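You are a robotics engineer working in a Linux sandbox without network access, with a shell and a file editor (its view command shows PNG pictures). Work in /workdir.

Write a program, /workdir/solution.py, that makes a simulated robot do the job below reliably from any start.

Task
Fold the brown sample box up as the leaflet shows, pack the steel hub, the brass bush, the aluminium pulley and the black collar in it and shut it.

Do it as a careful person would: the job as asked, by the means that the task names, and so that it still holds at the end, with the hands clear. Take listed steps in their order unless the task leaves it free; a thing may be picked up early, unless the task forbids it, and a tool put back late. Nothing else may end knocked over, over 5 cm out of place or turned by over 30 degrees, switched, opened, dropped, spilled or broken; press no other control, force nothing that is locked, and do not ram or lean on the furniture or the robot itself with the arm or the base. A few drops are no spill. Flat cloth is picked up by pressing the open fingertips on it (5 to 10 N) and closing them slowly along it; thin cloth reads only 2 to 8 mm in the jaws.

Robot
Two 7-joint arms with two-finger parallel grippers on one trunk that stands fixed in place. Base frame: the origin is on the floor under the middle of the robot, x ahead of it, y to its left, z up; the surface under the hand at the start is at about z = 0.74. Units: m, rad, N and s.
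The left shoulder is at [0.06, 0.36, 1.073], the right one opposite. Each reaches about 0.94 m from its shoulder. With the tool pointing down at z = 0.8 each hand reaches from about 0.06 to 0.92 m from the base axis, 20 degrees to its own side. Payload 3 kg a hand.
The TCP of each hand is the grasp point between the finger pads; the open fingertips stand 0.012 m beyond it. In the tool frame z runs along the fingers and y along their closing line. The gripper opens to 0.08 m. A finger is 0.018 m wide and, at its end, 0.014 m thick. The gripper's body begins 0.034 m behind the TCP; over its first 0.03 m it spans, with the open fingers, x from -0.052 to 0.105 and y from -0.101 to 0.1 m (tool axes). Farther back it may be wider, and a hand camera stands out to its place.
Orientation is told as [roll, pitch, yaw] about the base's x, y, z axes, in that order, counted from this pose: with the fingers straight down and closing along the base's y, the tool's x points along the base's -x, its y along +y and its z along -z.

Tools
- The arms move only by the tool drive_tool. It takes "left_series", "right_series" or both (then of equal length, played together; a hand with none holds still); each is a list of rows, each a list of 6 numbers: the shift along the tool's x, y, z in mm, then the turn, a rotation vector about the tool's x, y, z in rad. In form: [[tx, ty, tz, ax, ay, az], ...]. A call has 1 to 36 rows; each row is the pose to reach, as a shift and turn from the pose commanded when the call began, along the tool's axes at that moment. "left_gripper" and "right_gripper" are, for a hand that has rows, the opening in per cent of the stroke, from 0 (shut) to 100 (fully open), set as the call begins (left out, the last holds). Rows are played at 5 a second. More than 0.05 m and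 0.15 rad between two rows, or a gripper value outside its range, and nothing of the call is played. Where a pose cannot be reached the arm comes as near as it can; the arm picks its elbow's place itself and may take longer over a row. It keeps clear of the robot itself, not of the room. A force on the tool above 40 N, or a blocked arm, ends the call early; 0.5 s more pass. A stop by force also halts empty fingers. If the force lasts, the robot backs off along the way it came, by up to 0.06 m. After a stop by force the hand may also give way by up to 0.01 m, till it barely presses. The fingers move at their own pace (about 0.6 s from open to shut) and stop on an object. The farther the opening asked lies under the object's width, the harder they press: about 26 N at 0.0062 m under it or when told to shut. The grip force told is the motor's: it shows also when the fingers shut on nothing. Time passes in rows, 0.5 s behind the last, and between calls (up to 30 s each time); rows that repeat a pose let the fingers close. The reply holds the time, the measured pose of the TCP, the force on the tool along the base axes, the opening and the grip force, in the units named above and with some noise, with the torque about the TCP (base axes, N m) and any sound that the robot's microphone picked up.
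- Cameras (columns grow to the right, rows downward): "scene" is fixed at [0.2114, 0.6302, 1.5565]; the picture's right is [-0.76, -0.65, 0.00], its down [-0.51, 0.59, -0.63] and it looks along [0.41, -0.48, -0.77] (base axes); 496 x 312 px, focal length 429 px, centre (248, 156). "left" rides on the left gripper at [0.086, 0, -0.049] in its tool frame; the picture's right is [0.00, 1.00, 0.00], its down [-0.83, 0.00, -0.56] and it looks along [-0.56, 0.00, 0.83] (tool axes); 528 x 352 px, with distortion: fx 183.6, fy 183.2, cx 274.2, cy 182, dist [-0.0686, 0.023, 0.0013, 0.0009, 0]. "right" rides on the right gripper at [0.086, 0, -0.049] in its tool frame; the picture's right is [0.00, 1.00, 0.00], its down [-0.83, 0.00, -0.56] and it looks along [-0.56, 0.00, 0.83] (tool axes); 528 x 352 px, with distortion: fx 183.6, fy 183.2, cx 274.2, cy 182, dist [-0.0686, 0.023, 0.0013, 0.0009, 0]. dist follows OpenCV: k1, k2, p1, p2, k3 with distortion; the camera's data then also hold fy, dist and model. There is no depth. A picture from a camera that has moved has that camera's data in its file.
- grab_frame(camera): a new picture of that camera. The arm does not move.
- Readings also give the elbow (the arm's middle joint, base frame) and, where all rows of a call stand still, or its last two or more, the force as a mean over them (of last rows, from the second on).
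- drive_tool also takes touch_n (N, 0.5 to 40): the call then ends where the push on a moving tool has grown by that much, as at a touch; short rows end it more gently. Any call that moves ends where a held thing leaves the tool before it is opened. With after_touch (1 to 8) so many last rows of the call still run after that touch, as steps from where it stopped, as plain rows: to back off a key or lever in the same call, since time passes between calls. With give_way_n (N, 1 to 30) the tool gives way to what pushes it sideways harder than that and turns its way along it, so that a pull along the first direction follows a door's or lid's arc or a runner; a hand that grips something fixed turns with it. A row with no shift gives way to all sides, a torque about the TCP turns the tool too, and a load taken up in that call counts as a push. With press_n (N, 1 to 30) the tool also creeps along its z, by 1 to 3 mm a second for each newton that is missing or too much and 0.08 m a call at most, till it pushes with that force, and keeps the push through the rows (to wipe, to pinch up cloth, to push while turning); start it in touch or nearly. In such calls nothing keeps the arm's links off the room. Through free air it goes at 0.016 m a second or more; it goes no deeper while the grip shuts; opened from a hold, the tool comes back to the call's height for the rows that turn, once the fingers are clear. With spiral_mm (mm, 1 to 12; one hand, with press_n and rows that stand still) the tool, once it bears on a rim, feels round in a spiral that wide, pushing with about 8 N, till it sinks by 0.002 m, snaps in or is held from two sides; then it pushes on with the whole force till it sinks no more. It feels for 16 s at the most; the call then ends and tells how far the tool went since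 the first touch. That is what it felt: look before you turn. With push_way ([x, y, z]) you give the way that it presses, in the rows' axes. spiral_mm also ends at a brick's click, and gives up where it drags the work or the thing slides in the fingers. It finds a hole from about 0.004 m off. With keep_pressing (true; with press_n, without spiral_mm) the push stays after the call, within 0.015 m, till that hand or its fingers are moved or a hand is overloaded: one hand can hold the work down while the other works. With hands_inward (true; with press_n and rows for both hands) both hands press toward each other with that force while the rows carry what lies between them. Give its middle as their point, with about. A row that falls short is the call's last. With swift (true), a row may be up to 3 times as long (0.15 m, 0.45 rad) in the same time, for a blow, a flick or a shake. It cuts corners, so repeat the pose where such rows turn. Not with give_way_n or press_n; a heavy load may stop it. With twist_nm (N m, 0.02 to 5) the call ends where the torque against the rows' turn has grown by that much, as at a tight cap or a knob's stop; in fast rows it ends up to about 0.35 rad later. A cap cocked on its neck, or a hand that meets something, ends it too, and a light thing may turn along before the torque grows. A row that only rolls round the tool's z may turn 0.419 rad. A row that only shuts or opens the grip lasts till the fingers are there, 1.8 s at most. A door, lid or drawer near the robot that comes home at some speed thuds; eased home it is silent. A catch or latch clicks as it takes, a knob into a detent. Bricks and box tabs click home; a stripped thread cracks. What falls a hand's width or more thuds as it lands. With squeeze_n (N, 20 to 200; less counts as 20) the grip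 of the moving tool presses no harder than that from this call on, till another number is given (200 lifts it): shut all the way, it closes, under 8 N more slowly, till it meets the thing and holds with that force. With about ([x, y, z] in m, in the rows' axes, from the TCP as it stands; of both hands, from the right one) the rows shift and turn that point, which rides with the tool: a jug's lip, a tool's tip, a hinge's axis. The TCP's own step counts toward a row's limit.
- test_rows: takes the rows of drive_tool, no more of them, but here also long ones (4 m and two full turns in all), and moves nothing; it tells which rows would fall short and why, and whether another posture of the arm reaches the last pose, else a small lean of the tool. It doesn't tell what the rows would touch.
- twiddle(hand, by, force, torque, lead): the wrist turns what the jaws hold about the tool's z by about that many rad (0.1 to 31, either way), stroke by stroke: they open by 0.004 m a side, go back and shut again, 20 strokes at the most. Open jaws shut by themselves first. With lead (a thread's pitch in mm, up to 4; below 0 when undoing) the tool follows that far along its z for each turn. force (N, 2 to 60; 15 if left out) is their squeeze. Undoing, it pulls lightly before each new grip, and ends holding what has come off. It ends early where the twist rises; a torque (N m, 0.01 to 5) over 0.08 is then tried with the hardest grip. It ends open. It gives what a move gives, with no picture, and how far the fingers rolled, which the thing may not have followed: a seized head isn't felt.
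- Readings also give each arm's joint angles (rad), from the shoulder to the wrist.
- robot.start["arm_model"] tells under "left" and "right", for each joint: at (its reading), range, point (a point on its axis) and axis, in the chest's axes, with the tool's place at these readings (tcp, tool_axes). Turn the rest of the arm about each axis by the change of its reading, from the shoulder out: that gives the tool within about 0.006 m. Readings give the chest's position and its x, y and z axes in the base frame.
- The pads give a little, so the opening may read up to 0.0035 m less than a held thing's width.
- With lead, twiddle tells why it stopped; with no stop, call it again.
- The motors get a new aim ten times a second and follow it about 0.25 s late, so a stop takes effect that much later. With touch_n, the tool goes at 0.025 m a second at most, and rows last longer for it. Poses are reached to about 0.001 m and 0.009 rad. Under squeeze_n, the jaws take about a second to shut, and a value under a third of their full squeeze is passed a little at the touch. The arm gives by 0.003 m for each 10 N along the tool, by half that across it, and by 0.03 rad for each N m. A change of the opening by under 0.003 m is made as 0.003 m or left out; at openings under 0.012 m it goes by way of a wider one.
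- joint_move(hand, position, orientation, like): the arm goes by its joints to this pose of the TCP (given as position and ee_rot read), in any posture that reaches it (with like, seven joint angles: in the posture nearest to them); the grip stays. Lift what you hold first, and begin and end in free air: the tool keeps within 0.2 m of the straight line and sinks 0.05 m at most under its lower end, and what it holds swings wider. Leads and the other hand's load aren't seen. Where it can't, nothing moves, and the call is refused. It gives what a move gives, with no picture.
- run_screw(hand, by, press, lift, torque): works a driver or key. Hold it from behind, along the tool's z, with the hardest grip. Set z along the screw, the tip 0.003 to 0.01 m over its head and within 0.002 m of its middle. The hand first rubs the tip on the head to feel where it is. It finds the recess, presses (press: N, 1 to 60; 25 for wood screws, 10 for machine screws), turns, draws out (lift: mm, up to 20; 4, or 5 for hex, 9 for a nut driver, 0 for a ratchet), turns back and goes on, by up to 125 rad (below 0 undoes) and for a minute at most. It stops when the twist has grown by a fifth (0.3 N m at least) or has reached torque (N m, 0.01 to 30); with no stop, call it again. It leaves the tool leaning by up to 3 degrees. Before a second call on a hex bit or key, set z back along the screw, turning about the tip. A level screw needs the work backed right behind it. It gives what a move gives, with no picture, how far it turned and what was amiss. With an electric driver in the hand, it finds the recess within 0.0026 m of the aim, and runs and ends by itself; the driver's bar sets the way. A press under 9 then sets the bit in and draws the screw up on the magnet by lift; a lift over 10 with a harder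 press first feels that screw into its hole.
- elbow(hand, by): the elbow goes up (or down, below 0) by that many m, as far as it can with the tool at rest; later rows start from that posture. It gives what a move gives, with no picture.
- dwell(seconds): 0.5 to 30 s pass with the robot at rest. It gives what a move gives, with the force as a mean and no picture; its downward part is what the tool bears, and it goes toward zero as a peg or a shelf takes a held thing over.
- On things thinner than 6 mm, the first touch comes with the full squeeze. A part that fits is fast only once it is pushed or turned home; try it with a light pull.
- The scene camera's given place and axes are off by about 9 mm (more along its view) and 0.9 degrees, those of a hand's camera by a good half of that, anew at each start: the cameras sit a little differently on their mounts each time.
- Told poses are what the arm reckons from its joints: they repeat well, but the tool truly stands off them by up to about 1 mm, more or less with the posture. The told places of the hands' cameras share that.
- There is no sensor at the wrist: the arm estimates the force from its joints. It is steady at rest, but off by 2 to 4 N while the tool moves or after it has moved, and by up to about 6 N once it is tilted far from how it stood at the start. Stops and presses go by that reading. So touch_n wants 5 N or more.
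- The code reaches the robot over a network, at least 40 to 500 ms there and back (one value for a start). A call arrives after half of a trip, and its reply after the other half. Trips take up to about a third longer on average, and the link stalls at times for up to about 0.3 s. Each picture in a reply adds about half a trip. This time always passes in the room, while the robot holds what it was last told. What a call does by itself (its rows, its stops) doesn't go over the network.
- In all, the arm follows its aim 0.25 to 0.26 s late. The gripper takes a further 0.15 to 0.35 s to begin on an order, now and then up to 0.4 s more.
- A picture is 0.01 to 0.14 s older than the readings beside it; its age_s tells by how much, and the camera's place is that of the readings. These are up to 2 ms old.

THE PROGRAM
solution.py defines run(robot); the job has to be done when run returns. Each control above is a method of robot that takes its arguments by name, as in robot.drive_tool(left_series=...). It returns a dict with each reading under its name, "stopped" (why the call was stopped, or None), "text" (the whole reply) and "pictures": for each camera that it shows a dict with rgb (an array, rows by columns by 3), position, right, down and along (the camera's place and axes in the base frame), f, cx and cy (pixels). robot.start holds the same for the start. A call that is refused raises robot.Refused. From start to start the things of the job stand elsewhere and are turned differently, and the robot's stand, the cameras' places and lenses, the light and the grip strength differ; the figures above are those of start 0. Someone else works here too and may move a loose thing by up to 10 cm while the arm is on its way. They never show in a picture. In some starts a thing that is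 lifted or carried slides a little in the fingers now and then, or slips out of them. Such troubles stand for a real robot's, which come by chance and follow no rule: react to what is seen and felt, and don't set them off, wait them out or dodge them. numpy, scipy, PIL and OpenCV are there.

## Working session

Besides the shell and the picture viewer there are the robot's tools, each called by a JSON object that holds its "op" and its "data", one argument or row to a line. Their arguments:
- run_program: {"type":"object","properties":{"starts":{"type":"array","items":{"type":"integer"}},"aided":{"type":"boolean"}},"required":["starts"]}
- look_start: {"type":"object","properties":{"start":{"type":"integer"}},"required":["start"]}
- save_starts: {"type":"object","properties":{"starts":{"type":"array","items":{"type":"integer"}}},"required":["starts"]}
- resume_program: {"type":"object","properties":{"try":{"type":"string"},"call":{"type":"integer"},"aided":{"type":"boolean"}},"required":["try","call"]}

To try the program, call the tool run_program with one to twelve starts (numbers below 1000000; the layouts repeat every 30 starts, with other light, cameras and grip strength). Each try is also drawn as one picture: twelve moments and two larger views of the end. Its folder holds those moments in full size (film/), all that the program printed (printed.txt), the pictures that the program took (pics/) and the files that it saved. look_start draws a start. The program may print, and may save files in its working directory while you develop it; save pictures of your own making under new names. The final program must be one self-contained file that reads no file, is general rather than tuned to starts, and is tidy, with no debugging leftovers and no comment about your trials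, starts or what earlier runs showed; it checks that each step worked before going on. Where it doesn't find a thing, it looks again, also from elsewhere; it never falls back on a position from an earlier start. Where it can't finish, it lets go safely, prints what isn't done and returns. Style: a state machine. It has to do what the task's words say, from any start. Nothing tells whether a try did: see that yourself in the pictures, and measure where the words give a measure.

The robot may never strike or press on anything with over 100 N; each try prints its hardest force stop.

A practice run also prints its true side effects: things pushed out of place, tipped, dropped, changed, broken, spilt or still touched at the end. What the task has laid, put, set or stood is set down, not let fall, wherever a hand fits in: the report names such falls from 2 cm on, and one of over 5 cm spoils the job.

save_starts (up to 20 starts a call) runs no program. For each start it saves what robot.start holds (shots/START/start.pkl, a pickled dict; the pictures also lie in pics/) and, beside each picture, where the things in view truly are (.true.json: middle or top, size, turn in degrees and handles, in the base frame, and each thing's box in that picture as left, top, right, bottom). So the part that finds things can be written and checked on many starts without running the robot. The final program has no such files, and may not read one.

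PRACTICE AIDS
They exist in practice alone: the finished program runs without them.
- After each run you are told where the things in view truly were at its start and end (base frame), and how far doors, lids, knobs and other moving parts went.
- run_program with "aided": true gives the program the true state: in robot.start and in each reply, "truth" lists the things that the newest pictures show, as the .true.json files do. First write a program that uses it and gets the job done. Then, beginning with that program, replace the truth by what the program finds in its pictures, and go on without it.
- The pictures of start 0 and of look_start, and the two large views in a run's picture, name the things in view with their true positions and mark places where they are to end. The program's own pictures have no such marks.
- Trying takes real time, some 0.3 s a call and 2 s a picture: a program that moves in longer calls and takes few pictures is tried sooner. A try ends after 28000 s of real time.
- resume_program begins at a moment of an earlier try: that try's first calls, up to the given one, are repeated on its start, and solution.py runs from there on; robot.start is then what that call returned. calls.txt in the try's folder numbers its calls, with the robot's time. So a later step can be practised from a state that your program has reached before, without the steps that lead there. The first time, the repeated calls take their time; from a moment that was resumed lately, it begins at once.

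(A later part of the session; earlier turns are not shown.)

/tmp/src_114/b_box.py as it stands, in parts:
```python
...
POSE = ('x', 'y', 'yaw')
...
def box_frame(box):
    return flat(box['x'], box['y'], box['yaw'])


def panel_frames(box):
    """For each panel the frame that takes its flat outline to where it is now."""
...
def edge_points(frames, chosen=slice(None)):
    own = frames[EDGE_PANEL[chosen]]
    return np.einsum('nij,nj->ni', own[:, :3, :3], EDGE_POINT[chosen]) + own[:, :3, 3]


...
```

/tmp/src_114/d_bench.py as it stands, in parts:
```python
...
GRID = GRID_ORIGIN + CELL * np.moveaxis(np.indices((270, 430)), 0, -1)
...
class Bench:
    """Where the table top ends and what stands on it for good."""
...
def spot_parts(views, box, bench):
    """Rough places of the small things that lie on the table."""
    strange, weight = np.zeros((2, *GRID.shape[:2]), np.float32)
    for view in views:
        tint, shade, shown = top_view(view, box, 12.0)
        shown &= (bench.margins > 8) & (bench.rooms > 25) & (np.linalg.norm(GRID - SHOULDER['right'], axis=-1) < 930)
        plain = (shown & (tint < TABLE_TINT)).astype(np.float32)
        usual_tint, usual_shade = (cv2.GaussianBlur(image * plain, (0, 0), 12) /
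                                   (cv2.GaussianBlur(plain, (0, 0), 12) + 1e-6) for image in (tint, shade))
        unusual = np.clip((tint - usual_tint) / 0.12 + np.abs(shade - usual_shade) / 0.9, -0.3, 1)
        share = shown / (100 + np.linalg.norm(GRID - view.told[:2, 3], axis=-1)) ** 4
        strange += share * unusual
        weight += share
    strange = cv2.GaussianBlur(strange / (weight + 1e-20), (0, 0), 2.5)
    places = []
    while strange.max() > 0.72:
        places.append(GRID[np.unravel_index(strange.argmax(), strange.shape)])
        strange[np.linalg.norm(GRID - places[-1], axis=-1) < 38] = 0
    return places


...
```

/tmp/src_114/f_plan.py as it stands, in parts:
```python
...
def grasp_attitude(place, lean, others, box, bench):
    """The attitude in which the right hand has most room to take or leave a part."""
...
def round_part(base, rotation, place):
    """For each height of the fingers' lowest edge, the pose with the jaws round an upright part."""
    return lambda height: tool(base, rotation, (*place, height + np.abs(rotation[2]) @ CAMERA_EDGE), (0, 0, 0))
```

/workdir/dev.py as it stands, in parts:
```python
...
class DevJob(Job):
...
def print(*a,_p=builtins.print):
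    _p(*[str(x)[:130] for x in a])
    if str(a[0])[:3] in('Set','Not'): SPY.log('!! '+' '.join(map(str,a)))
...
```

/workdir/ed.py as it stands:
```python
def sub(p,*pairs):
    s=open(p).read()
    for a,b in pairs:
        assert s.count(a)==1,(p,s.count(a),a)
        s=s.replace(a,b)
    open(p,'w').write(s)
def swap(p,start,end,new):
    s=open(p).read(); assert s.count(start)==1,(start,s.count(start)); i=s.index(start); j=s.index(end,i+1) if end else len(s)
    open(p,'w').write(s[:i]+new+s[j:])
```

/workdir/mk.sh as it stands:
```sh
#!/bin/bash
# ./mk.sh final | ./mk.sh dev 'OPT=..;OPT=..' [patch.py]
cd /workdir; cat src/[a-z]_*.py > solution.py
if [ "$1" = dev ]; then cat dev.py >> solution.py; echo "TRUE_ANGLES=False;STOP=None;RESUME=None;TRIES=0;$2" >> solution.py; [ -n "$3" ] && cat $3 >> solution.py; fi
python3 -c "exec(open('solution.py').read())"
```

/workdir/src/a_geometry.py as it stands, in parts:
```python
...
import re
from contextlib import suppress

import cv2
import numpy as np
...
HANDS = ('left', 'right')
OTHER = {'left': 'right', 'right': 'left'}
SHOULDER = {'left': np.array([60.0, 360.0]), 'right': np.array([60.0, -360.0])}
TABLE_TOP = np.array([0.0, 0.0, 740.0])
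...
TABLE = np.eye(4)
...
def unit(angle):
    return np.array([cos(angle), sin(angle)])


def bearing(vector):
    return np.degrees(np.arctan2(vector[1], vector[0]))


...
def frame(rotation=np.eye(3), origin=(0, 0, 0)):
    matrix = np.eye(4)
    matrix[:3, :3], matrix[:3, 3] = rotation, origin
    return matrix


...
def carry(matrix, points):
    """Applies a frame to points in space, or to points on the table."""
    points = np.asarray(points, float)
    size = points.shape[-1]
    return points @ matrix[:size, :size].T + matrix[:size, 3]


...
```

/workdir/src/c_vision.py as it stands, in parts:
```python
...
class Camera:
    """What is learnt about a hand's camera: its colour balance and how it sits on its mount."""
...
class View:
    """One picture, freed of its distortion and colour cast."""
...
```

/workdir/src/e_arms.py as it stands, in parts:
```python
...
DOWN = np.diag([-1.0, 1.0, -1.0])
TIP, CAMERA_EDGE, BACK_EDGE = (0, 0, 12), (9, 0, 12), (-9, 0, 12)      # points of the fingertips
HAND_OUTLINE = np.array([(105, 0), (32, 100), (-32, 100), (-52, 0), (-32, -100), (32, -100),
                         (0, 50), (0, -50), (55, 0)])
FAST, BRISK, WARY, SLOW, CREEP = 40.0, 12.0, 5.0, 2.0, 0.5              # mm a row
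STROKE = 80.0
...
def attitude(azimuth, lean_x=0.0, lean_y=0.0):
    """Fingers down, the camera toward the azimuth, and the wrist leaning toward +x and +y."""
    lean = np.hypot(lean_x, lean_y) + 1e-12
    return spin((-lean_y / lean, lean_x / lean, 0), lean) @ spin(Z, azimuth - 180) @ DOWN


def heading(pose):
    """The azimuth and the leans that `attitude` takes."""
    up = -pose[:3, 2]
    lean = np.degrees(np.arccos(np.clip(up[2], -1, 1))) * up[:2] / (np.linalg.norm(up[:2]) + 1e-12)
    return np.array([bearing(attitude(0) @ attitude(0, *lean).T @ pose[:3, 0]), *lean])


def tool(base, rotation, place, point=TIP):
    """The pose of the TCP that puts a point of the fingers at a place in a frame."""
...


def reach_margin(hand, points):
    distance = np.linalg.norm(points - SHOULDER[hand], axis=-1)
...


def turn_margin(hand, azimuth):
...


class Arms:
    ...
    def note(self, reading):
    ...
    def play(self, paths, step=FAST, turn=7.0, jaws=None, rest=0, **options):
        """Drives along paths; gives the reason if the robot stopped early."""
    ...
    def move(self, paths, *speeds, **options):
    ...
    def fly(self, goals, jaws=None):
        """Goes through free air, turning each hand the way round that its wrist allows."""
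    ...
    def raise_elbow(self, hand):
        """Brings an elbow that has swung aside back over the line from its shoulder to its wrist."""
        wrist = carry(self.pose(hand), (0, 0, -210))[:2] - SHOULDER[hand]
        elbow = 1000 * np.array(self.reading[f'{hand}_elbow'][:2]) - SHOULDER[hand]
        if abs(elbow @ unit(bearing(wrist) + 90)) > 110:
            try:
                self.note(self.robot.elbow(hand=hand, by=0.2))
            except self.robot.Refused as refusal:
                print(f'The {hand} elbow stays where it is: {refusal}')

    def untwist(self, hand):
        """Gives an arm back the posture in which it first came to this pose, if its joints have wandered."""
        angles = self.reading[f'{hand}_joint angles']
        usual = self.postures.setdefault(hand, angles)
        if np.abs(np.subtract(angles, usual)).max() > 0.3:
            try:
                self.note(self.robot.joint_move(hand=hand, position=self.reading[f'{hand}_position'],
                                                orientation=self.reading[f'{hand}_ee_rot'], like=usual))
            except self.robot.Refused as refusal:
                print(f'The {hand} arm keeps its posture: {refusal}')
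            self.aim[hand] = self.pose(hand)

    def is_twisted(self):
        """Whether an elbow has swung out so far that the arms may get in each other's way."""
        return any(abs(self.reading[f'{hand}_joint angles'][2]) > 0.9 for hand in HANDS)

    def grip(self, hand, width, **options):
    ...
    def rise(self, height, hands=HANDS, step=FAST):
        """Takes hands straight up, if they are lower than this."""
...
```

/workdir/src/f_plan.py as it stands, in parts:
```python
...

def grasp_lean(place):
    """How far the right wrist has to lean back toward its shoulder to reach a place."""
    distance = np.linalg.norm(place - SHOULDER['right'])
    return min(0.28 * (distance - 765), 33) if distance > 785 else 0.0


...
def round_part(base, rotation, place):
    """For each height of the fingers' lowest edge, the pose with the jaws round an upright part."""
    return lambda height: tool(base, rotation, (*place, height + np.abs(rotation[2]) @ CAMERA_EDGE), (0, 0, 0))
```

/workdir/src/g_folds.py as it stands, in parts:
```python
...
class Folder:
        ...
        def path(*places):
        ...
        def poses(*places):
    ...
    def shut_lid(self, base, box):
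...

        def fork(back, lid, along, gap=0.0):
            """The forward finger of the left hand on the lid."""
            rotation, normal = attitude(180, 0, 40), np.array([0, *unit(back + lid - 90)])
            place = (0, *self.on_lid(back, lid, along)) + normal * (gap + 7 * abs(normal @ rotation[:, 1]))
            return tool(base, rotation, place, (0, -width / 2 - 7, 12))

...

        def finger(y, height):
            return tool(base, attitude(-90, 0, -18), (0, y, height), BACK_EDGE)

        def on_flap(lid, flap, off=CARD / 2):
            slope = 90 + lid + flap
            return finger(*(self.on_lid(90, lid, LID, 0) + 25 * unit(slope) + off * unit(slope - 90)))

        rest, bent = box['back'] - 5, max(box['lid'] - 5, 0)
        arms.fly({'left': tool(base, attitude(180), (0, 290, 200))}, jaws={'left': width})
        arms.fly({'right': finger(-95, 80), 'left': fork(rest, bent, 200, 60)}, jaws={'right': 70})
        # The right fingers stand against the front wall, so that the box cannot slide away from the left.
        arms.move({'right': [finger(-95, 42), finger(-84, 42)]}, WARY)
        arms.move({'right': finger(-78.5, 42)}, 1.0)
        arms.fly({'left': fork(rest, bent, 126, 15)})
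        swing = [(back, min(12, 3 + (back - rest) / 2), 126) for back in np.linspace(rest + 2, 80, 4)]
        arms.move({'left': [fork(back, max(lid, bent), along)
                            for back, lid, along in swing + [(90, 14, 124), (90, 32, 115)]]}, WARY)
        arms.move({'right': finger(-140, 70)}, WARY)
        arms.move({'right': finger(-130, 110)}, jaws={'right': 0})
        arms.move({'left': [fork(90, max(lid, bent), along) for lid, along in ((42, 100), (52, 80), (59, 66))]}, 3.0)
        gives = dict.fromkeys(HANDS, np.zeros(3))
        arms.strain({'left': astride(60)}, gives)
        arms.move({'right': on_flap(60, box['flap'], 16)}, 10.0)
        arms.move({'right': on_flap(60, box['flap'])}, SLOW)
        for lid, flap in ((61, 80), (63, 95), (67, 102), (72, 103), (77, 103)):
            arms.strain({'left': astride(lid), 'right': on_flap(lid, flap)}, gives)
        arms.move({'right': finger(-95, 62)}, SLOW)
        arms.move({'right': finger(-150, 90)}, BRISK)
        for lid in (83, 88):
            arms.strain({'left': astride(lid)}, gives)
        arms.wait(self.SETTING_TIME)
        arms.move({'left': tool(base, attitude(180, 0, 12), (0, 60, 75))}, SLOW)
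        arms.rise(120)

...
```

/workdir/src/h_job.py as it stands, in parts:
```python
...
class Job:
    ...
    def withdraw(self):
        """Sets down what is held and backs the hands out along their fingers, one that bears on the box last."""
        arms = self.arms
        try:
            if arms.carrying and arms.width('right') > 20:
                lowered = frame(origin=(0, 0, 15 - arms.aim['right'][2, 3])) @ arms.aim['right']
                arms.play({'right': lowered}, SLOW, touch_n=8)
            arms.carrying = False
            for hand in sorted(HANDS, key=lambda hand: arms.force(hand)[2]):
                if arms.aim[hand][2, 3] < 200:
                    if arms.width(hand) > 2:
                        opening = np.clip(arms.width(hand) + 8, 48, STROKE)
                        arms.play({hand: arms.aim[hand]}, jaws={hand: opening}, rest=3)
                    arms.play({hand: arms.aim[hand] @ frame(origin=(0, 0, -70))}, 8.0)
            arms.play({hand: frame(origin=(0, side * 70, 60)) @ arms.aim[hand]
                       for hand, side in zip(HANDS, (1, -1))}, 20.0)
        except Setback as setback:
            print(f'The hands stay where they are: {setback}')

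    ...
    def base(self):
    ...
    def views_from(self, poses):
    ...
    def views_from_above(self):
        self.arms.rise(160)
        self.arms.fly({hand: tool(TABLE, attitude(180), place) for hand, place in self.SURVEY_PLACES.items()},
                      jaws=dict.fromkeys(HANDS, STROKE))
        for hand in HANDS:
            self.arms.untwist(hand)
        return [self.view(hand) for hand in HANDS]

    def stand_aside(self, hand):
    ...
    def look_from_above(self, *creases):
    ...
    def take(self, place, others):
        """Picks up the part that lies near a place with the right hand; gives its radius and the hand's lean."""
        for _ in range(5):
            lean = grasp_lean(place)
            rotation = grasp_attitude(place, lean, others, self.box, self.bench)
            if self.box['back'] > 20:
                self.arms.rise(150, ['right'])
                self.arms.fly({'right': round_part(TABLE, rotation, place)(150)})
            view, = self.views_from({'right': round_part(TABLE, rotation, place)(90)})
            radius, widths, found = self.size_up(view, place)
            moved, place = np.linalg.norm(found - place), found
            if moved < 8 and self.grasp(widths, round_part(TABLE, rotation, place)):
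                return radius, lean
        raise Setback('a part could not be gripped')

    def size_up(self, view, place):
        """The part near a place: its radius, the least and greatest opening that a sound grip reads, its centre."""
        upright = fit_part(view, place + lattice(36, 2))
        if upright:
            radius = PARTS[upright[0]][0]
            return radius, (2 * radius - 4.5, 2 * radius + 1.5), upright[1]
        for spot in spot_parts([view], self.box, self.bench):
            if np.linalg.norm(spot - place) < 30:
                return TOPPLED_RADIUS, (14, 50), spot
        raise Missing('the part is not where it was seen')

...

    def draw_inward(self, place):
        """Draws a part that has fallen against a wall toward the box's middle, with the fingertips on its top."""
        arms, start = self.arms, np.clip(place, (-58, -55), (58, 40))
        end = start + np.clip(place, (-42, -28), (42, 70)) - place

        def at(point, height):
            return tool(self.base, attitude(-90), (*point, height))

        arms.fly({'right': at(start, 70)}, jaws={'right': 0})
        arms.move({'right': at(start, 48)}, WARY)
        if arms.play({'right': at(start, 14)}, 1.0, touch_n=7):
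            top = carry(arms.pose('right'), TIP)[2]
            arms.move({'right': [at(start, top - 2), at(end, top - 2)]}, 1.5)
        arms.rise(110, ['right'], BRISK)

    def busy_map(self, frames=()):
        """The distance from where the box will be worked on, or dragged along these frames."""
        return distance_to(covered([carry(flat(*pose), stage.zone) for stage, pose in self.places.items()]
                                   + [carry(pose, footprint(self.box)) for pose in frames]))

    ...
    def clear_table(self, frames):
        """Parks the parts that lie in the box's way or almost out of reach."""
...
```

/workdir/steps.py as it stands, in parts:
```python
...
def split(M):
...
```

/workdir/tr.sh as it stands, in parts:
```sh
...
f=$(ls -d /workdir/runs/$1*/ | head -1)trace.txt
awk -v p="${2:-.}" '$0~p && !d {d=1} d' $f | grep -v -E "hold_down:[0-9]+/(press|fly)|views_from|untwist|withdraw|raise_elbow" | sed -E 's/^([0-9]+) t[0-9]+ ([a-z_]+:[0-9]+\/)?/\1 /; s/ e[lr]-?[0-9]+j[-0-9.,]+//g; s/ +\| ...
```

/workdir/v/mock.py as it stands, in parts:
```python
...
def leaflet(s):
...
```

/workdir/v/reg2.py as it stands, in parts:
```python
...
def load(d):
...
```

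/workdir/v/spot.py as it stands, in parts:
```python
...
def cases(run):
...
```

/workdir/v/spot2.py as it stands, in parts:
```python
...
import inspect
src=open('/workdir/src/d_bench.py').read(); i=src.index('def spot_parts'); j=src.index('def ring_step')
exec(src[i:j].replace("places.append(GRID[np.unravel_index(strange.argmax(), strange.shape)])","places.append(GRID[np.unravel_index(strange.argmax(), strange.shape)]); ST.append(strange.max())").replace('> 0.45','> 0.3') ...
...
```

```bash
cd /workdir && cp -r src /tmp/src_115 && PYTHONPATH=. python3 - <<'EOF'
from ed import *
sub('src/g_folds.py',
("""        def fork(back, lid, along, gap=0.0):""","""        def fork(back, lid, along, gap=0.0, opening=width):"""),
("""(0, -width / 2 - 7, 12))""","""(0, -opening / 2 - 7, 12))"""),
("""        def finger(y, height):
            return tool(base, attitude(-90, 0, -18), (0, y, height), BACK_EDGE)
""","""        def finger(y, height, lean=18):
            return tool(base, attitude(-90, 0, -lean), (0, y, height), BACK_EDGE)
"""),
("""        arms.fly({'left': tool(base, attitude(180), (0, 290, 200))}, jaws={'left': width})
""","""        arms.rise(240, ['left'])
        arms.fly({'left': tool(base, attitude(180), (0, 290, 240))}, jaws={'left': width})
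"""),
("""        arms.move({'right': finger(-140, 70)}, WARY)
        arms.move({'right': finger(-130, 110)}, jaws={'right': 0})
        arms.move({'left': [fork(90, max(lid, bent), along) for lid, along in ((42, 100), (52, 80), (59, 66))]}, 3.0)
""","""        arms.move({'right': finger(-105, 65)}, WARY)
        arms.move({'right': finger(-120, 110, 6)}, jaws={'right': 0})
        # Wide open, the rear finger comes down clear of the back wall; closing, it sets the wall upright.
        arms.move({'left': [fork(90, max(lid, bent), along, opening=STROKE)
                            for lid, along in ((42, 100), (52, 80), (58, 69))]}, 3.0, jaws={'left': STROKE})
        arms.grip('left', width)
"""),
("""        arms.move({'right': finger(-150, 90)}, BRISK)""","""        arms.move({'right': finger(-125, 90, 6)}, BRISK)"""),
)
swap('src/e_arms.py','    def untwist(self, hand):','    def is_twisted','''    def untwist(self, hand, pose):
        """Gives an arm back the posture in which it first came to a pose, if its joints have wandered."""
        angles = self.reading[f'{hand}_joint angles']
        usual = self.postures.setdefault(hand, angles)
        if np.abs(np.subtract(angles, usual)).max() > 0.3:
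            try:
                self.note(self.robot.joint_move(
                    hand=hand, position=((pose[:3, 3] + TABLE_TOP) / 1000).tolist(),
                    orientation=Rotation.from_matrix(pose[:3, :3] @ DOWN).as_euler('xyz').tolist(), like=usual))
            except self.robot.Refused as refusal:
                print(f'The {hand} arm keeps its posture: {refusal}')
            self.aim[hand] = self.pose(hand)

''')
sub('src/e_arms.py',
("""TIP, CAMERA_EDGE, BACK_EDGE = (0, 0, 12), (9, 0, 12), (-9, 0, 12)      # points of the fingertips
""","""TIP, CAMERA_EDGE, BACK_EDGE = (0, 0, 12), (9, 0, 12), (-9, 0, 12)      # points of the fingertips
WRIST = (0, 0, -210)
"""),
("""FAST, BRISK,""","""HAND_BODY = np.array([(x, y, z) for x, y in HAND_OUTLINE for z in (-34, -100)])
FAST, BRISK,"""),
("carry(self.pose(hand), (0, 0, -210))","carry(self.pose(hand), WRIST)"))
sub('src/d_bench.py',("(np.linalg.norm(GRID - SHOULDER['right'], axis=-1) < 930)","(np.linalg.norm(GRID - SHOULDER['right'], axis=-1) < 980)"))
sub('src/f_plan.py',
('''    return lambda height: tool(base, rotation, (*place, height + np.abs(rotation[2]) @ CAMERA_EDGE), (0, 0, 0))
''','''    return lambda height: tool(base, rotation, (*place, height + np.abs(rotation[2]) @ CAMERA_EDGE), (0, 0, 0))


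def leaflet_gap(pose, bench):
    """How far the body of a hand in this pose is from the leaflet."""
    body = carry(pose, HAND_BODY)
    return bench.room(body[:, :2], body[:, 2]).min()


def touch_attitude(place, box, bench):
    """The hand, and its attitude, that has most room to put its fingertips on top of a part."""
    rims = edge_points(panel_frames(box))
    choices = []
    for hand, azimuth, lean in product(HANDS, range(0, 360, 15), (0, 15, 30)):
        rotation = attitude(azimuth, *lean * unit(bearing(SHOULDER[hand] - place)))
        pose = tool(TABLE, rotation, (*place, 17))
        body = carry(pose, HAND_BODY)
        room = min(leaflet_gap(pose, bench), body[:, 2].min(), np.linalg.norm(body[:, None] - rims, axis=-1).min() - 15,
                   reach_margin(hand, carry(pose, WRIST)[:2]) + 15, turn_margin(hand, azimuth) - 35)
        choices.append((room, hand, rotation))
    return max(choices, key=lambda choice: choice[0])[1:]
'''))
sub('src/a_geometry.py',("from contextlib import suppress\n","from contextlib import suppress\nfrom itertools import product\n"))
sub('src/h_job.py',
("""                       for hand, side in zip(HANDS, (1, -1))}, 20.0)
""","""                       for hand, side in zip(HANDS, (1, -1))}, 20.0)
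            arms.rise(300)
"""),
("""        self.arms.fly({hand: tool(TABLE, attitude(180), place) for hand, place in self.SURVEY_PLACES.items()},
                      jaws=dict.fromkeys(HANDS, STROKE))
        for hand in HANDS:
            self.arms.untwist(hand)
""","""        poses = {hand: tool(TABLE, attitude(180), place) for hand, place in self.SURVEY_PLACES.items()}
        with suppress(Short):
            self.arms.fly(poses, jaws=dict.fromkeys(HANDS, STROKE))
        for hand in HANDS:
            self.arms.untwist(hand, poses[hand])
"""),
("""            rotation = grasp_attitude(place, lean, others, self.box, self.bench)
            if self.box['back'] > 20:
                self.arms.rise(150, ['right'])
                self.arms.fly({'right': round_part(TABLE, rotation, place)(150)})
            view, = self.views_from({'right': round_part(TABLE, rotation, place)(90)})
            radius, widths, found = self.size_up(view, place)
""","""            rotation = grasp_attitude(place, lean, others, self.box, self.bench)
            if lean > STEEPEST or leaflet_gap(round_part(TABLE, rotation, place)(4), self.bench) < 0:
                place = self.draw_nearer(place)
                continue
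            radius, widths, found = self.size_up('right', rotation, place)
"""),
('''    def size_up(self, view, place):
        """The part near a place: its radius, the least and greatest opening that a sound grip reads, its centre."""
''','''    def size_up(self, hand, rotation, place):
        """Looks closely at the part near a place.

        Gives its radius, the least and greatest opening that a sound grip reads, and its centre.
        """
        if self.box['back'] > 20:
            self.arms.rise(150, [hand])
            self.arms.fly({hand: round_part(TABLE, rotation, place)(150)})
        view, = self.views_from({hand: round_part(TABLE, rotation, place)(90)})
'''))
swap('src/h_job.py','    def draw_inward(self, place):','    def busy_map','''    def draw(self, hand, base, rotation, start, end):
        """Slides a part from one place in a frame to another, with the shut fingertips on its top."""
        arms, pose_at = self.arms, round_part(base, rotation, start)
        arms.fly({hand: pose_at(70)}, jaws={hand: 0})
        arms.move({hand: pose_at(48)}, WARY)
        if arms.play({hand: pose_at(14)}, 1.0, touch_n=7):
            shift = base[:2, :2] @ (end - start)
            arms.move({hand: [frame(origin=(*share * shift, -2)) @ arms.aim[hand] for share in (0, 1)]}, 1.5)
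        arms.rise(110, [hand], BRISK)

    def draw_inward(self, place):
        """Draws a part that has fallen against a wall of the box toward the middle."""
        start = np.clip(place, (-58, -55), (58, 40))
        self.draw('right', self.base, attitude(-90), start, start + np.clip(place, (-42, -28), (42, 70)) - place)

    def draw_nearer(self, place):
        """Draws a part that lies too far off or too near the leaflet toward the right arm; gives its new place."""
        hand, rotation = touch_attitude(place, self.box, self.bench)
        self.arms.rise(200)
        self.stand_aside(OTHER[hand])
        *_, start = self.size_up(hand, rotation, place)
        end = start + 80 * unit(bearing(SHOULDER['right'] - start))
        self.draw(hand, TABLE, rotation, start, end)
        self.views_from_above()
        return end

''')
sub('src/f_plan.py',("""    return min(0.28 * (distance - 765), 33) if distance > 785 else 0.0""","""    return 0.28 * (distance - 765) if distance > 785 else 0.0"""),
('''def grasp_lean(place):''','''STEEPEST = 33                                    # the lean at which a part can still be gripped


def grasp_lean(place):'''))
EOF
cat > v/mc2.py <<'EOF'
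import sys,pickle; sys.path.insert(0,'/workdir')
from eye import *
ALL=pickle.load(open('v/all_benches.pkl','rb'))
for s,(bv,box,parts) in ALL.items():
    b=Bench.__new__(Bench); vars(b).update(bv)
    for q in parts:
        l=grasp_lean(q); g=leaflet_gap(round_part(TABLE,grasp_attitude(q,l,[],box,b),q)(4),b)
        if g<25 or l>25: print('as laid',s,q,round(l),round(g))
for s,q in pickle.load(open('/tmp/cases.pkl','rb'))[::2]+[(16,np.array([885.,128]))]:
    bv,box,parts=ALL[s]; b=Bench.__new__(Bench); vars(b).update(bv)
    h,R=touch_attitude(q,box,b); P=tool(TABLE,R,(*q,17)); e=q+80*unit(bearing(SHOULDER['right']-q)); l=grasp_lean(e)
    print(s,q.round(),h,heading(P).round(),'gap',round(leaflet_gap(P,b)),'low',carry(P,HAND_BODY)[:,2].min().round(),'reach',reach_margin(h,carry(P,WRIST)[:2]).round(),'after',round(l),round(leaflet_gap(round_part(TABLE,grasp_attitude(e,l,[],box,b),e)(4),b)))
EOF
python3 v/mc2.py
```

```text
as laid 6 [825. -72.] 15 16
as laid 14 [756. 102.] 20 16
as laid 16 [807.  81.] 29 64
2 [778. -42.] right [-90. -14.  -6.] gap 22 low 34.0 reach 47.0 after 0 65
5 [814. -51.] right [-120.  -14.   -6.] gap 28 low 39.0 reach 18.0 after 0 66
6 [897. -59.] right [-120.  -28.  -10.] gap 17 low 12.0 reach -3.0 after 12 28
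6 [ 899. -109.] right [ -0. -29.  -9.] gap 20 low 27.0 reach 10.0 after 9 37
6 [911. -73.] right [-120.  -28.  -10.] gap 17 low 12.0 reach -12.0 after 15 44
10 [ 881. -287.] right [ 15. -30.  -3.] gap 60 low 31.0 reach 62.0 after 0 76
10 [887.  60.] left [-15. -28.  10.] gap 29 low 31.0 reach 6.0 after 23 89
10 [890. -62.] right [ -0. -28. -10.] gap 41 low 25.0 reach 4.0 after 10 75
14 [771.  52.] left [165. -14.   6.] gap 37 low 35.0 reach 58.0 after 0 50
14 [776. -15.] right [-120.  -14.   -7.] gap 43 low 39.0 reach 38.0 after 0 90
14 [773.   8.] right [165. -13.  -7.] gap 38 low 38.0 reach 30.0 after 0 74
15 [722. 102.] right [  0. -12.  -9.] gap 32 low 40.0 reach 25.0 after 0 97
16 [ 905. -163.] right [ 15. -29.  -7.] gap 44 low 31.0 reach 18.0 after 6 64
16 [877.  85.] left [120. -28.  10.] gap 13 low 12.0 reach 24.0 after 24 69
16 [866. 128.] left [-135.  -14.    4.] gap 17 low 35.0 reach -6.0 after 27 73
16 [888.  93.] left [-135.  -29.    9.] gap 11 low 5.0 reach 16.0 after 28 58
16 [841. 104.] left [-135.  -14.    5.] gap 48 low 35.0 reach 11.0 after 18 80
24 [ 867. -120.] right [-120.  -29.   -9.] gap 30 low 11.0 reach 44.0 after 0 62
24 [844. -99.] right [-150.  -14.   -5.] gap 18 low 35.0 reach 6.0 after 0 65
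24 [ 840. -136.] right [-135.  -14.   -4.] gap 48 low 38.0 reach 21.0 after 0 90
29 [862. -13.] right [ 15. -28. -12.] gap 28 low 31.0 reach 12.0 after 8 62
16 [885. 128.] left [-120.  -29.    8.] gap 12 low 4.0 reach 29.0 after 32 70
```

```bash
cd /workdir && PYTHONPATH=. python3 - <<'EOF'
from ed import *
sub('src/f_plan.py',("(0, 15, 30)):","(0, 15, 23, 30)):"))
sub('src/h_job.py',("end = start + 80 * unit","end = start + 100 * unit"))
EOF
python3 v/mc2.py | tail -1; cat > v/spot3.py <<'EOF'
import sys,pickle,glob; sys.path.insert(0,'/workdir')
from eye import *
for d in sorted(glob.glob('runs/11[05]_start*')):
    sts=sorted(glob.glob(d+'/state_*.pkl'),key=lambda p:int(p.split('_')[-1][:-4]))
    st=pickle.load(open(sts[-1],'rb')); bench=Bench.__new__(Bench); vars(bench).update(st['bench']); o=[]; n=0
    for r in pickle.load(open(d+'/rec.pkl','rb')):
        if r['kind']!='locate' or len(r['pics'])!=2 or r['pics'][0][1]['position'][2]<1.2 or r['n']<26: continue
        cams={}
        for h,(b,m) in r['cams'].items(): c=Camera(); c.balance=b; c.mount=m; cams[h]=c
        views=[View(cams[h],q) for h,q in r['pics']]
        box={**r['prior'],**{k:r['true'][k] for k in POSE}}; n+=1
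        sp=spot_parts(views,box,bench); P=np.array([p[:2] for p in r['parts'].values()])
        o+=[f"{r['n']}:ph{s.astype(int).tolist()}" for s in sp if np.linalg.norm(P-s,axis=1).min()>25]
        inbox=np.abs(carry(np.linalg.inv(box_frame(box)),P)).max(axis=1)<85
        o+=[f"{r['n']}:miss{p.astype(int).tolist()}" for p in P[~inbox] if not sp or np.linalg.norm(np.array(sp)-p,axis=1).min()>25]
    print(d[5:],n,*o[:8])
EOF
python3 v/spot3.py
```

```text
16 [885. 128.] left [-120.  -22.    6.] gap 12 low 18.0 reach 5.0 after 32 70
110_start33 10
110_start39 39 293:ph[576, -24] 308:ph[556, -12] 323:ph[548, -4] 329:ph[548, 0] 342:ph[560, -28] 345:ph[560, -28] 360:ph[560, -16] 366:ph[560, -16]
110_start44 15
110_start47 12
110_start50 16
110_start51 14
110_start55 16
110_start56 12
110_start57 10
110_start58 15
110_start59 15
115_start33 15
115_start39 22
115_start42 13
115_start43 13
115_start45 17
115_start46 18
115_start48 15
115_start49 15
115_start52 15
115_start53 20
115_start57 13
115_start87 14
```

```bash
cd /workdir && ./mk.sh dev 'TRIES=2;STOP="fold_sides"'
```

```text
(no output)
```

{"op": "run_program", "data": {
  "starts": [46],
  "aided": true
}}

```text
start 46: the program ran to its end; ended at 262 s after 134 calls; force stops 0; side effects: none; picture: runs/116_start46/film.png
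truly, at the start (base frame, m): brown sample box middle [0.568, 0.277, 0.741], turned -7.0 degrees; steel hub middle [0.838, -0.129, 0.75], turned 172.0 degrees; brown sample box inside top [0.568, 0.278, 0.743], turned -7.0 degrees; brass bush middle [0.666, -0.1, 0.75], turned 51.0 degrees; aluminium pulley middle [0.679, -0.171, 0.75], turned 167.0 degrees; black collar middle [0.807, 0.081, 0.748], turned -126.0 degrees; brown sample box back wall middle [0.581, 0.376, 0.741], turned to -0.0 degrees (shut 90.0, open 0.0); brown sample box right back ear middle [0.691, 0.361, 0.741], turned to 0.0 degrees (shut 90.0, open 0.0); brown sample box right side middle [0.678, 0.262, 0.741], turned to 0.0 degrees (shut 90.0, open 0.0); brown sample box left back ear middle [0.472, 0.39, 0.741], turned to 0.0 degrees (shut 90.0, open 0.0); brown sample box left side middle [0.458, 0.291, 0.741], turned to 0.0 degrees (shut 90.0, open 0.0); brown sample box lid middle [0.594, 0.471, 0.741], turned to 0.0 degrees (shut 90.0, open 0.0); brown sample box front wall middle [0.555, 0.177, 0.741], turned to -0.0 degrees (shut 90.0, open 0.0); brown sample box right lid wing middle [0.694, 0.461, 0.741], turned to 0.0 degrees (shut 90.0, open 0.0); brown sample box inner wall middle [0.548, 0.123, 0.741], turned to 0.0 degrees (shut 90.0, open 0.0); brown sample box wall top middle [0.551, 0.149, 0.741], turned to -0.0 degrees (shut 90.0, open 0.0)
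truly, at the end (base frame, m): brown sample box middle [0.578, 0.048, 0.742], turned -17.0 degrees; steel hub middle [0.79, -0.14, 0.75], turned 171.0 degrees; brown sample box inside top [0.579, 0.05, 0.743], turned -17.0 degrees; brass bush middle [0.781, -0.216, 0.75], turned 120.0 degrees; aluminium pulley middle [0.704, -0.205, 0.75], turned 167.0 degrees; black collar middle [0.733, -0.276, 0.748], turned -170.0 degrees
truly, parts that move: brown sample box back wall turns from 90 (shut) to 0 (open) degrees: -0 at the start, -0 to -0 on the way, -0 at the end; brown sample box right back ear turns from 90 (shut) to 0 (open) degrees: 0 at the start, 0 to 0 on the way, 0 at the end; brown sample box right side turns from 90 (shut) to 0 (open) degrees: 0 at the start, 0 to 0 on the way, 0 at the end; brown sample box left back ear turns from 90 (shut) to 0 (open) degrees: 0 at the start, 0 to 0 on the way, 0 at the end; brown sample box left side turns from 90 (shut) to 0 (open) degrees: 0 at the start, 0 to 0 on the way, 0 at the end; brown sample box lid turns from 90 (shut) to 0 (open) degrees: 0 at the start, 0 to 0 on the way, 0 at the end; brown sample box front wall turns from 90 (shut) to 0 (open) degrees: -0 at the start, -0 to -0 on the way, 0 at the end; brown sample box right lid wing turns from 90 (shut) to 0 (open) degrees: 0 at the start, 0 to 0 on the way, 0 at the end
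The box is folded, packed and shut.
[134] end  clicks0 [ 257.7 -117.8   10. ] [ 271.3 -193.1   10. ] [ 194.5 -205.1   10. ] [ 243.  -264.5    8. ]
```

```bash
cd /workdir && grep -n "collar\|draw\|size_up\|!!" runs/116_start46/trace.txt | cut -c1-190 | head -40
```

```text
82:# [76] part black collar [-1.   0.6]
87:   black collar -> [807.  80.  20.]
89:   black collar -> [807.  81.  36.]
91:   black collar -> [ 732. -276.   39.]
93:   black collar -> [ 733. -276.   30.]
95:   black collar -> [ 733. -276.    9.]
```

```bash
cd /workdir && cat > /tmp/p_clear.py <<'EOF'
def _fs(self):
    self.clear_table([self.base]); self.look_from_above(); return None
DevJob.fold_sides=_fs
EOF
./mk.sh dev 'TRIES=1;RESUME=("115_start46",130);BOTH=False' /tmp/p_clear.py
```

```text
(no output)
```

{"op": "resume_program", "data": {
  "try": "115_start46",
  "call": 130,
  "aided": true
}}

```text
start 46: the program ran to its end; ended at 335 s after 38 calls; force stops 0; side effects: none; picture: runs/117_start46/film.png
truly, at the start (base frame, m): brown sample box middle [0.568, 0.277, 0.741], turned -7.0 degrees; steel hub middle [0.838, -0.129, 0.75], turned 172.0 degrees; brown sample box inside top [0.568, 0.278, 0.743], turned -7.0 degrees; brass bush middle [0.666, -0.1, 0.75], turned 51.0 degrees; aluminium pulley middle [0.679, -0.171, 0.75], turned 167.0 degrees; black collar middle [0.807, 0.081, 0.748], turned -126.0 degrees; brown sample box back wall middle [0.581, 0.376, 0.741], turned to -0.0 degrees (shut 90.0, open 0.0); brown sample box right back ear middle [0.691, 0.361, 0.741], turned to 0.0 degrees (shut 90.0, open 0.0); brown sample box right side middle [0.678, 0.262, 0.741], turned to 0.0 degrees (shut 90.0, open 0.0); brown sample box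 left back ear middle [0.472, 0.39, 0.741], turned to 0.0 degrees (shut 90.0, open 0.0); brown sample box left side middle [0.458, 0.291, 0.741], turned to 0.0 degrees (shut 90.0, open 0.0); brown sample box lid middle [0.594, 0.471, 0.741], turned to 0.0 degrees (shut 90.0, open 0.0); brown sample box front wall middle [0.555, 0.177, 0.741], turned to -0.0 degrees (shut 90.0, open 0.0); brown sample box right lid wing middle [0.694, 0.461, 0.741], turned to 0.0 degrees (shut 90.0, open 0.0); brown sample box inner wall middle [0.548, 0.123, 0.741], turned to 0.0 degrees (shut 90.0, open 0.0); brown sample box wall top middle [0.551, 0.149, 0.741], turned to -0.0 degrees (shut 90.0, open 0.0)
truly, at the end (base frame, m): brown sample box middle [0.578, 0.047, 0.742], turned -18.0 degrees; steel hub middle [0.79, -0.14, 0.75], turned 171.0 degrees; brown sample box inside top [0.579, 0.048, 0.743], turned -18.0 degrees; brass bush middle [0.781, -0.216, 0.75], turned 121.0 degrees; aluminium pulley middle [0.704, -0.205, 0.75], turned 167.0 degrees; black collar middle [0.816, -0.282, 0.748], turned -154.0 degrees
truly, parts that move: brown sample box back wall turns from 90 (shut) to 0 (open) degrees: -0 at the start, -0 to -0 on the way, -0 at the end; brown sample box right back ear turns from 90 (shut) to 0 (open) degrees: 0 at the start, 0 to 0 on the way, 0 at the end; brown sample box right side turns from 90 (shut) to 0 (open) degrees: 0 at the start, 0 to 0 on the way, 0 at the end; brown sample box left back ear turns from 90 (shut) to 0 (open) degrees: 0 at the start, 0 to 0 on the way, 0 at the end; brown sample box left side turns from 90 (shut) to 0 (open) degrees: 0 at the start, 0 to 0 on the way, 0 at the end; brown sample box lid turns from 90 (shut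) to 0 (open) degrees: 0 at the start, 0 to 0 on the way, 0 at the end; brown sample box front wall turns from 90 (shut) to 0 (open) degrees: -0 at the start, -0 to -0 on the way, 0 at the end; brown sample box right lid wing turns from 90 (shut) to 0 (open) degrees: 0 at the start, 0 to 0 on the way, 0 at the end
The box is folded, packed and shut.
[168] end  clicks0 [ 259.4 -112.3   10. ] [ 274.3 -187.4   10. ] [ 197.7 -200.7   10. ] [ 328.  -239.4    8. ]
```

```bash
cd /workdir && cut -c1-190 runs/117_start46/trace.txt | sed -E 's/ e[lr]-?[0-9]+j[-0-9.,]+//g' | head -60
```

```text
131 t256 views_from_above:1425/fly:700 L(-225.9,150.4,449.8)F(-0,0,0)w80 R(-82.9,-286.9,449.9)F(1,-0,-0)w80 |  
# [133] look err(-0.1,-0.3,0.4) fit0.98 
# [133] spots 1 6 1 5
134 t258 stand_aside:1431/fly:700 R(-82.9,-286.9,449.8)F(1,-0,-0)w80 |  
135 t262 views_from:1418/fly:700 L(267.3,168.0,90.6)F(0,-1,1)w80 |  
# [136] part black collar [ 0.2 -1.2]
137 t263 draw:1566/fly:700 L(272.8,168.4,70.4)F(-0,-1,1)w0 |  
138 t265 draw_nearer:1585/draw:1567 L(273.1,168.8,48.5)F(0,-1,3)w0 |  
139 t272 draw_nearer:1585/draw:1568 L(273.6,168.1,23.2)F(-0,0,2)w0 R(-85.2,-286.3,449.9)F(1,0,-1)w80 |   STOP stopped in row 33 (left hand): the force on the tool changed by as much as was a
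   black collar -> [840. 103.   8.]
140 t280 draw_nearer:1585/draw:1570 L(239.0,131.3,21.0)F(1,1,3)w0 |  
   black collar -> [798.  78.   8.]
141 t287 draw_nearer:1585/draw:1570 L(206.9,94.3,20.6)F(1,-0,3)w0 |  
142 t289 draw:1571/rise:746 L(206.2,94.4,98.0)F(1,1,2)w0 |  
143 t290 views_from_above:1422/rise:746 L(206.1,94.3,148.6)F(-0,-1,2)w0 |  
144 t293 views_from_above:1425/fly:700 L(-227.5,151.6,447.3)F(0,0,2)w80 R(-82.9,-286.8,449.8)F(-1,-0,-0)w80 |  
145 t294 views_from_above:1425/fly:700 L(-226.5,150.8,449.9)F(-1,0,1)w80 |  
148 t301 views_from:1418/fly:700 R(205.6,98.4,94.0)F(1,2,1)w80 |  
# [149] part black collar [0.1 0.8]
150 t303 take:1514/grasp:1539 R(202.3,100.7,64.0)F(-0,1,-0)w58 |  
151 t306 take:1514/grasp:1540 R(201.7,100.8,15.1)F(0,1,0)w58 |  
152 t307 take:1514/grasp:1542 R(202.0,100.7,7.6)F(-0,0,1)w58 |  
153 t309 grasp:1543/grip:740 R(201.8,100.9,7.6)F(-1,0,1)w39 |  
   black collar -> [797.  79.  21.]
154 t310 take:1514/grasp:1546 R(201.8,100.5,19.8)F(0,1,-1)w39 |  
   black collar -> [797.  79.  37.]
155 t311 park:1600/rise:746 R(201.9,100.4,36.0)F(-0,1,-2)w39 |  
   black collar -> [ 815. -283.   38.]
156 t314 park:1601/fly:700 R(331.5,-242.8,37.5)F(0,1,-1)w39 |  
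   black collar -> [ 816. -283.   30.]
157 t315 park:1602/put:1555 R(332.0,-242.0,29.6)F(0,0,0)w39 |  
   black collar -> [ 816. -282.    9.]
158 t322 park:1602/put:1557 R(331.3,-241.6,7.7)F(-1,-2,4)w39 |  
159 t324 put:1559/grip:740 R(331.1,-242.0,6.1)F(1,-1,1)w46 |  
160 t326 park:1602/put:1560 R(331.2,-241.9,36.1)F(0,-0,1)w46 |  
161 t326 put:1561/rise:746 R(331.4,-242.4,97.3)F(1,0,0)w46 |  
162 t328 views_from_above:1422/rise:746 R(331.3,-242.6,147.7)F(1,-0,-1)w46 |  
163 t333 views_from_above:1425/fly:700 L(-226.4,150.8,449.9)F(-1,-0,0)w80 R(-82.9,-287.4,450.1)F(-0,0,-0)w80 |  
# [165] look err(0.1,-0.3,0.4) fit0.98 
# [165] spots 1 6 1 4
166 t335 views_from_above:1425/fly:700 L(-226.5,150.8,449.9)F(-1,-0,0)w80 R(-82.8,-287.2,449.9)F(-0,0,-0)w80 |  
# [168] look err(0.1,-0.4,0.4) fit0.98 
# [168] end  clicks0 [ 259.4 -112.3   10. ] [ 274.3 -187.4   10. ] [ 197.7 -200.7   10. ] [ 328.  -239.4    8. ]
```

```bash
cd /workdir && ls runs/115_start57/state_6* && ./mk.sh dev 'TRIES=2;RESUME=("115_start57",669);BOTH=True'
```

```text
runs/115_start57/state_625.pkl
runs/115_start57/state_669.pkl
runs/115_start57/state_674.pkl
runs/115_start57/state_679.pkl
runs/115_start57/state_695.pkl
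```

{"op": "resume_program", "data": {
  "try": "115_start57",
  "call": 669,
  "aided": true
}}

```text
start 57: the program ran to its end; ended at 1724 s after 55 calls; force stops 0; side effects: none; picture: runs/118_start57/film.png
truly, at the start (base frame, m): brown sample box middle [0.406, 0.177, 0.741], turned -3.0 degrees; steel hub middle [0.633, -0.035, 0.75], turned 87.0 degrees; brown sample box inside top [0.406, 0.179, 0.743], turned -3.0 degrees; brass bush middle [0.509, -0.021, 0.75], turned -91.0 degrees; aluminium pulley middle [0.534, -0.157, 0.75], turned -110.0 degrees; black collar middle [0.435, -0.1, 0.748], turned 109.0 degrees; brown sample box right side middle [0.516, 0.171, 0.741], turned to 0.0 degrees (shut 90.0, open 0.0); brown sample box right back ear middle [0.522, 0.271, 0.741], turned to 0.0 degrees (shut 90.0, open 0.0); brown sample box back wall middle [0.412, 0.278, 0.741], turned to -0.0 degrees (shut 90.0, open 0.0); brown sample box right front ear middle [0.51, 0.069, 0.741], turned to -0.0 degrees (shut 90.0, open 0.0); brown sample box right lid wing middle [0.518, 0.371, 0.741], turned to 0.0 degrees (shut 90.0, open 0.0); brown sample box front wall middle [0.4, 0.077, 0.741], turned to -0.0 degrees (shut 90.0, open 0.0); brown sample box lid middle [0.417, 0.373, 0.741], turned to 0.0 degrees (shut 90.0, open 0.0); brown sample box wall top middle [0.398, 0.049, 0.741], turned to -0.0 degrees (shut 90.0, open 0.0); leaflet middle [0.805, 0.237, 0.873], turned -91.0 degrees; brown sample box left side middle [0.295, 0.184, 0.741], turned to 0.0 degrees (shut 90.0, open 0.0)
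truly, at the end (base frame, m): brown sample box left lid wing middle [0.332, -0.091, 0.771], turned to 90.8 degrees (shut 90.0, open 0.0); brown sample box right lid wing middle [0.477, -0.165, 0.771], turned to 93.6 degrees (shut 90.0, open 0.0); brown sample box left side middle [0.326, -0.093, 0.766], turned to 89.3 degrees (shut 90.0, open 0.0); brown sample box right side middle [0.481, -0.172, 0.766], turned to 89.3 degrees (shut 90.0, open 0.0); brown sample box lid middle [0.406, -0.126, 0.789], turned to 93.0 degrees (shut 90.0, open 0.0); brown sample box back wall middle [0.438, -0.063, 0.766], turned to 87.4 degrees (shut 90.0, open 0.0); brown sample box wall top middle [0.37, -0.198, 0.79], turned to 77.2 degrees (shut 90.0, open 0.0); brown sample box inner wall middle [0.372, -0.194, 0.767], turned to 101.7 degrees (shut 90.0, open 0.0); brown sample box front wall middle [0.368, -0.201, 0.766], turned to 89.6 degrees (shut 90.0, open 0.0)
truly, parts that move: brown sample box right side turns from 90 (shut) to 0 (open) degrees: 0 at the start, 0 to 143.6 on the way, 89.3 at the end; brown sample box right back ear turns from 90 (shut) to 0 (open) degrees: 0 at the start, -16.6 to 141.7 on the way, 89.4 at the end; brown sample box back wall turns from 90 (shut) to 0 (open) degrees: -0 at the start, -0.3 to 90.6 on the way, 87.4 at the end; brown sample box right front ear turns from 90 (shut) to 0 (open) degrees: -0 at the start, -16.3 to 140.3 on the way, 89.6 at the end; brown sample box right lid wing turns from 90 (shut) to 0 (open) degrees: 0 at the start, 0 to 157.9 on the way, 93.6 at the end; brown sample box front wall turns from 90 (shut) to 0 (open) degrees: -0 at the start, -0 to 91.5 on the way, 89.6 at the end; brown sample box lid turns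 from 90 (shut) to 0 (open) degrees: 0 at the start, -0.3 to 93 on the way, 93 at the end; brown sample box wall top turns from 90 (shut) to 0 (open) degrees: -0 at the start, -0.2 to 79.4 on the way, 77.2 at the end
[669] == shut Ls89 Rs89 Lf90 Rf90 Lb90 Rb90 F90 Top77 In102 B90 Lid92 Lw91 Rw94 Fl88
Setback while shutting the lid: the right hand could not get to its place
[692] == shut Ls89 Rs89 Lf90 Rf90 Lb90 Rb90 F90 Top77 In102 B90 Lid92 Lw91 Rw94 Fl88
The box is folded, packed and shut.
[724] end Ls89 Rs89 Lf90 Rf90 Lb90 Rb89 F90 Top77 In102 B87 Lid93 Lw91 Rw94 Fl87 clicks0 [-35.2  27.1  13. ] [36.4 27.6 13. ] [-34
```

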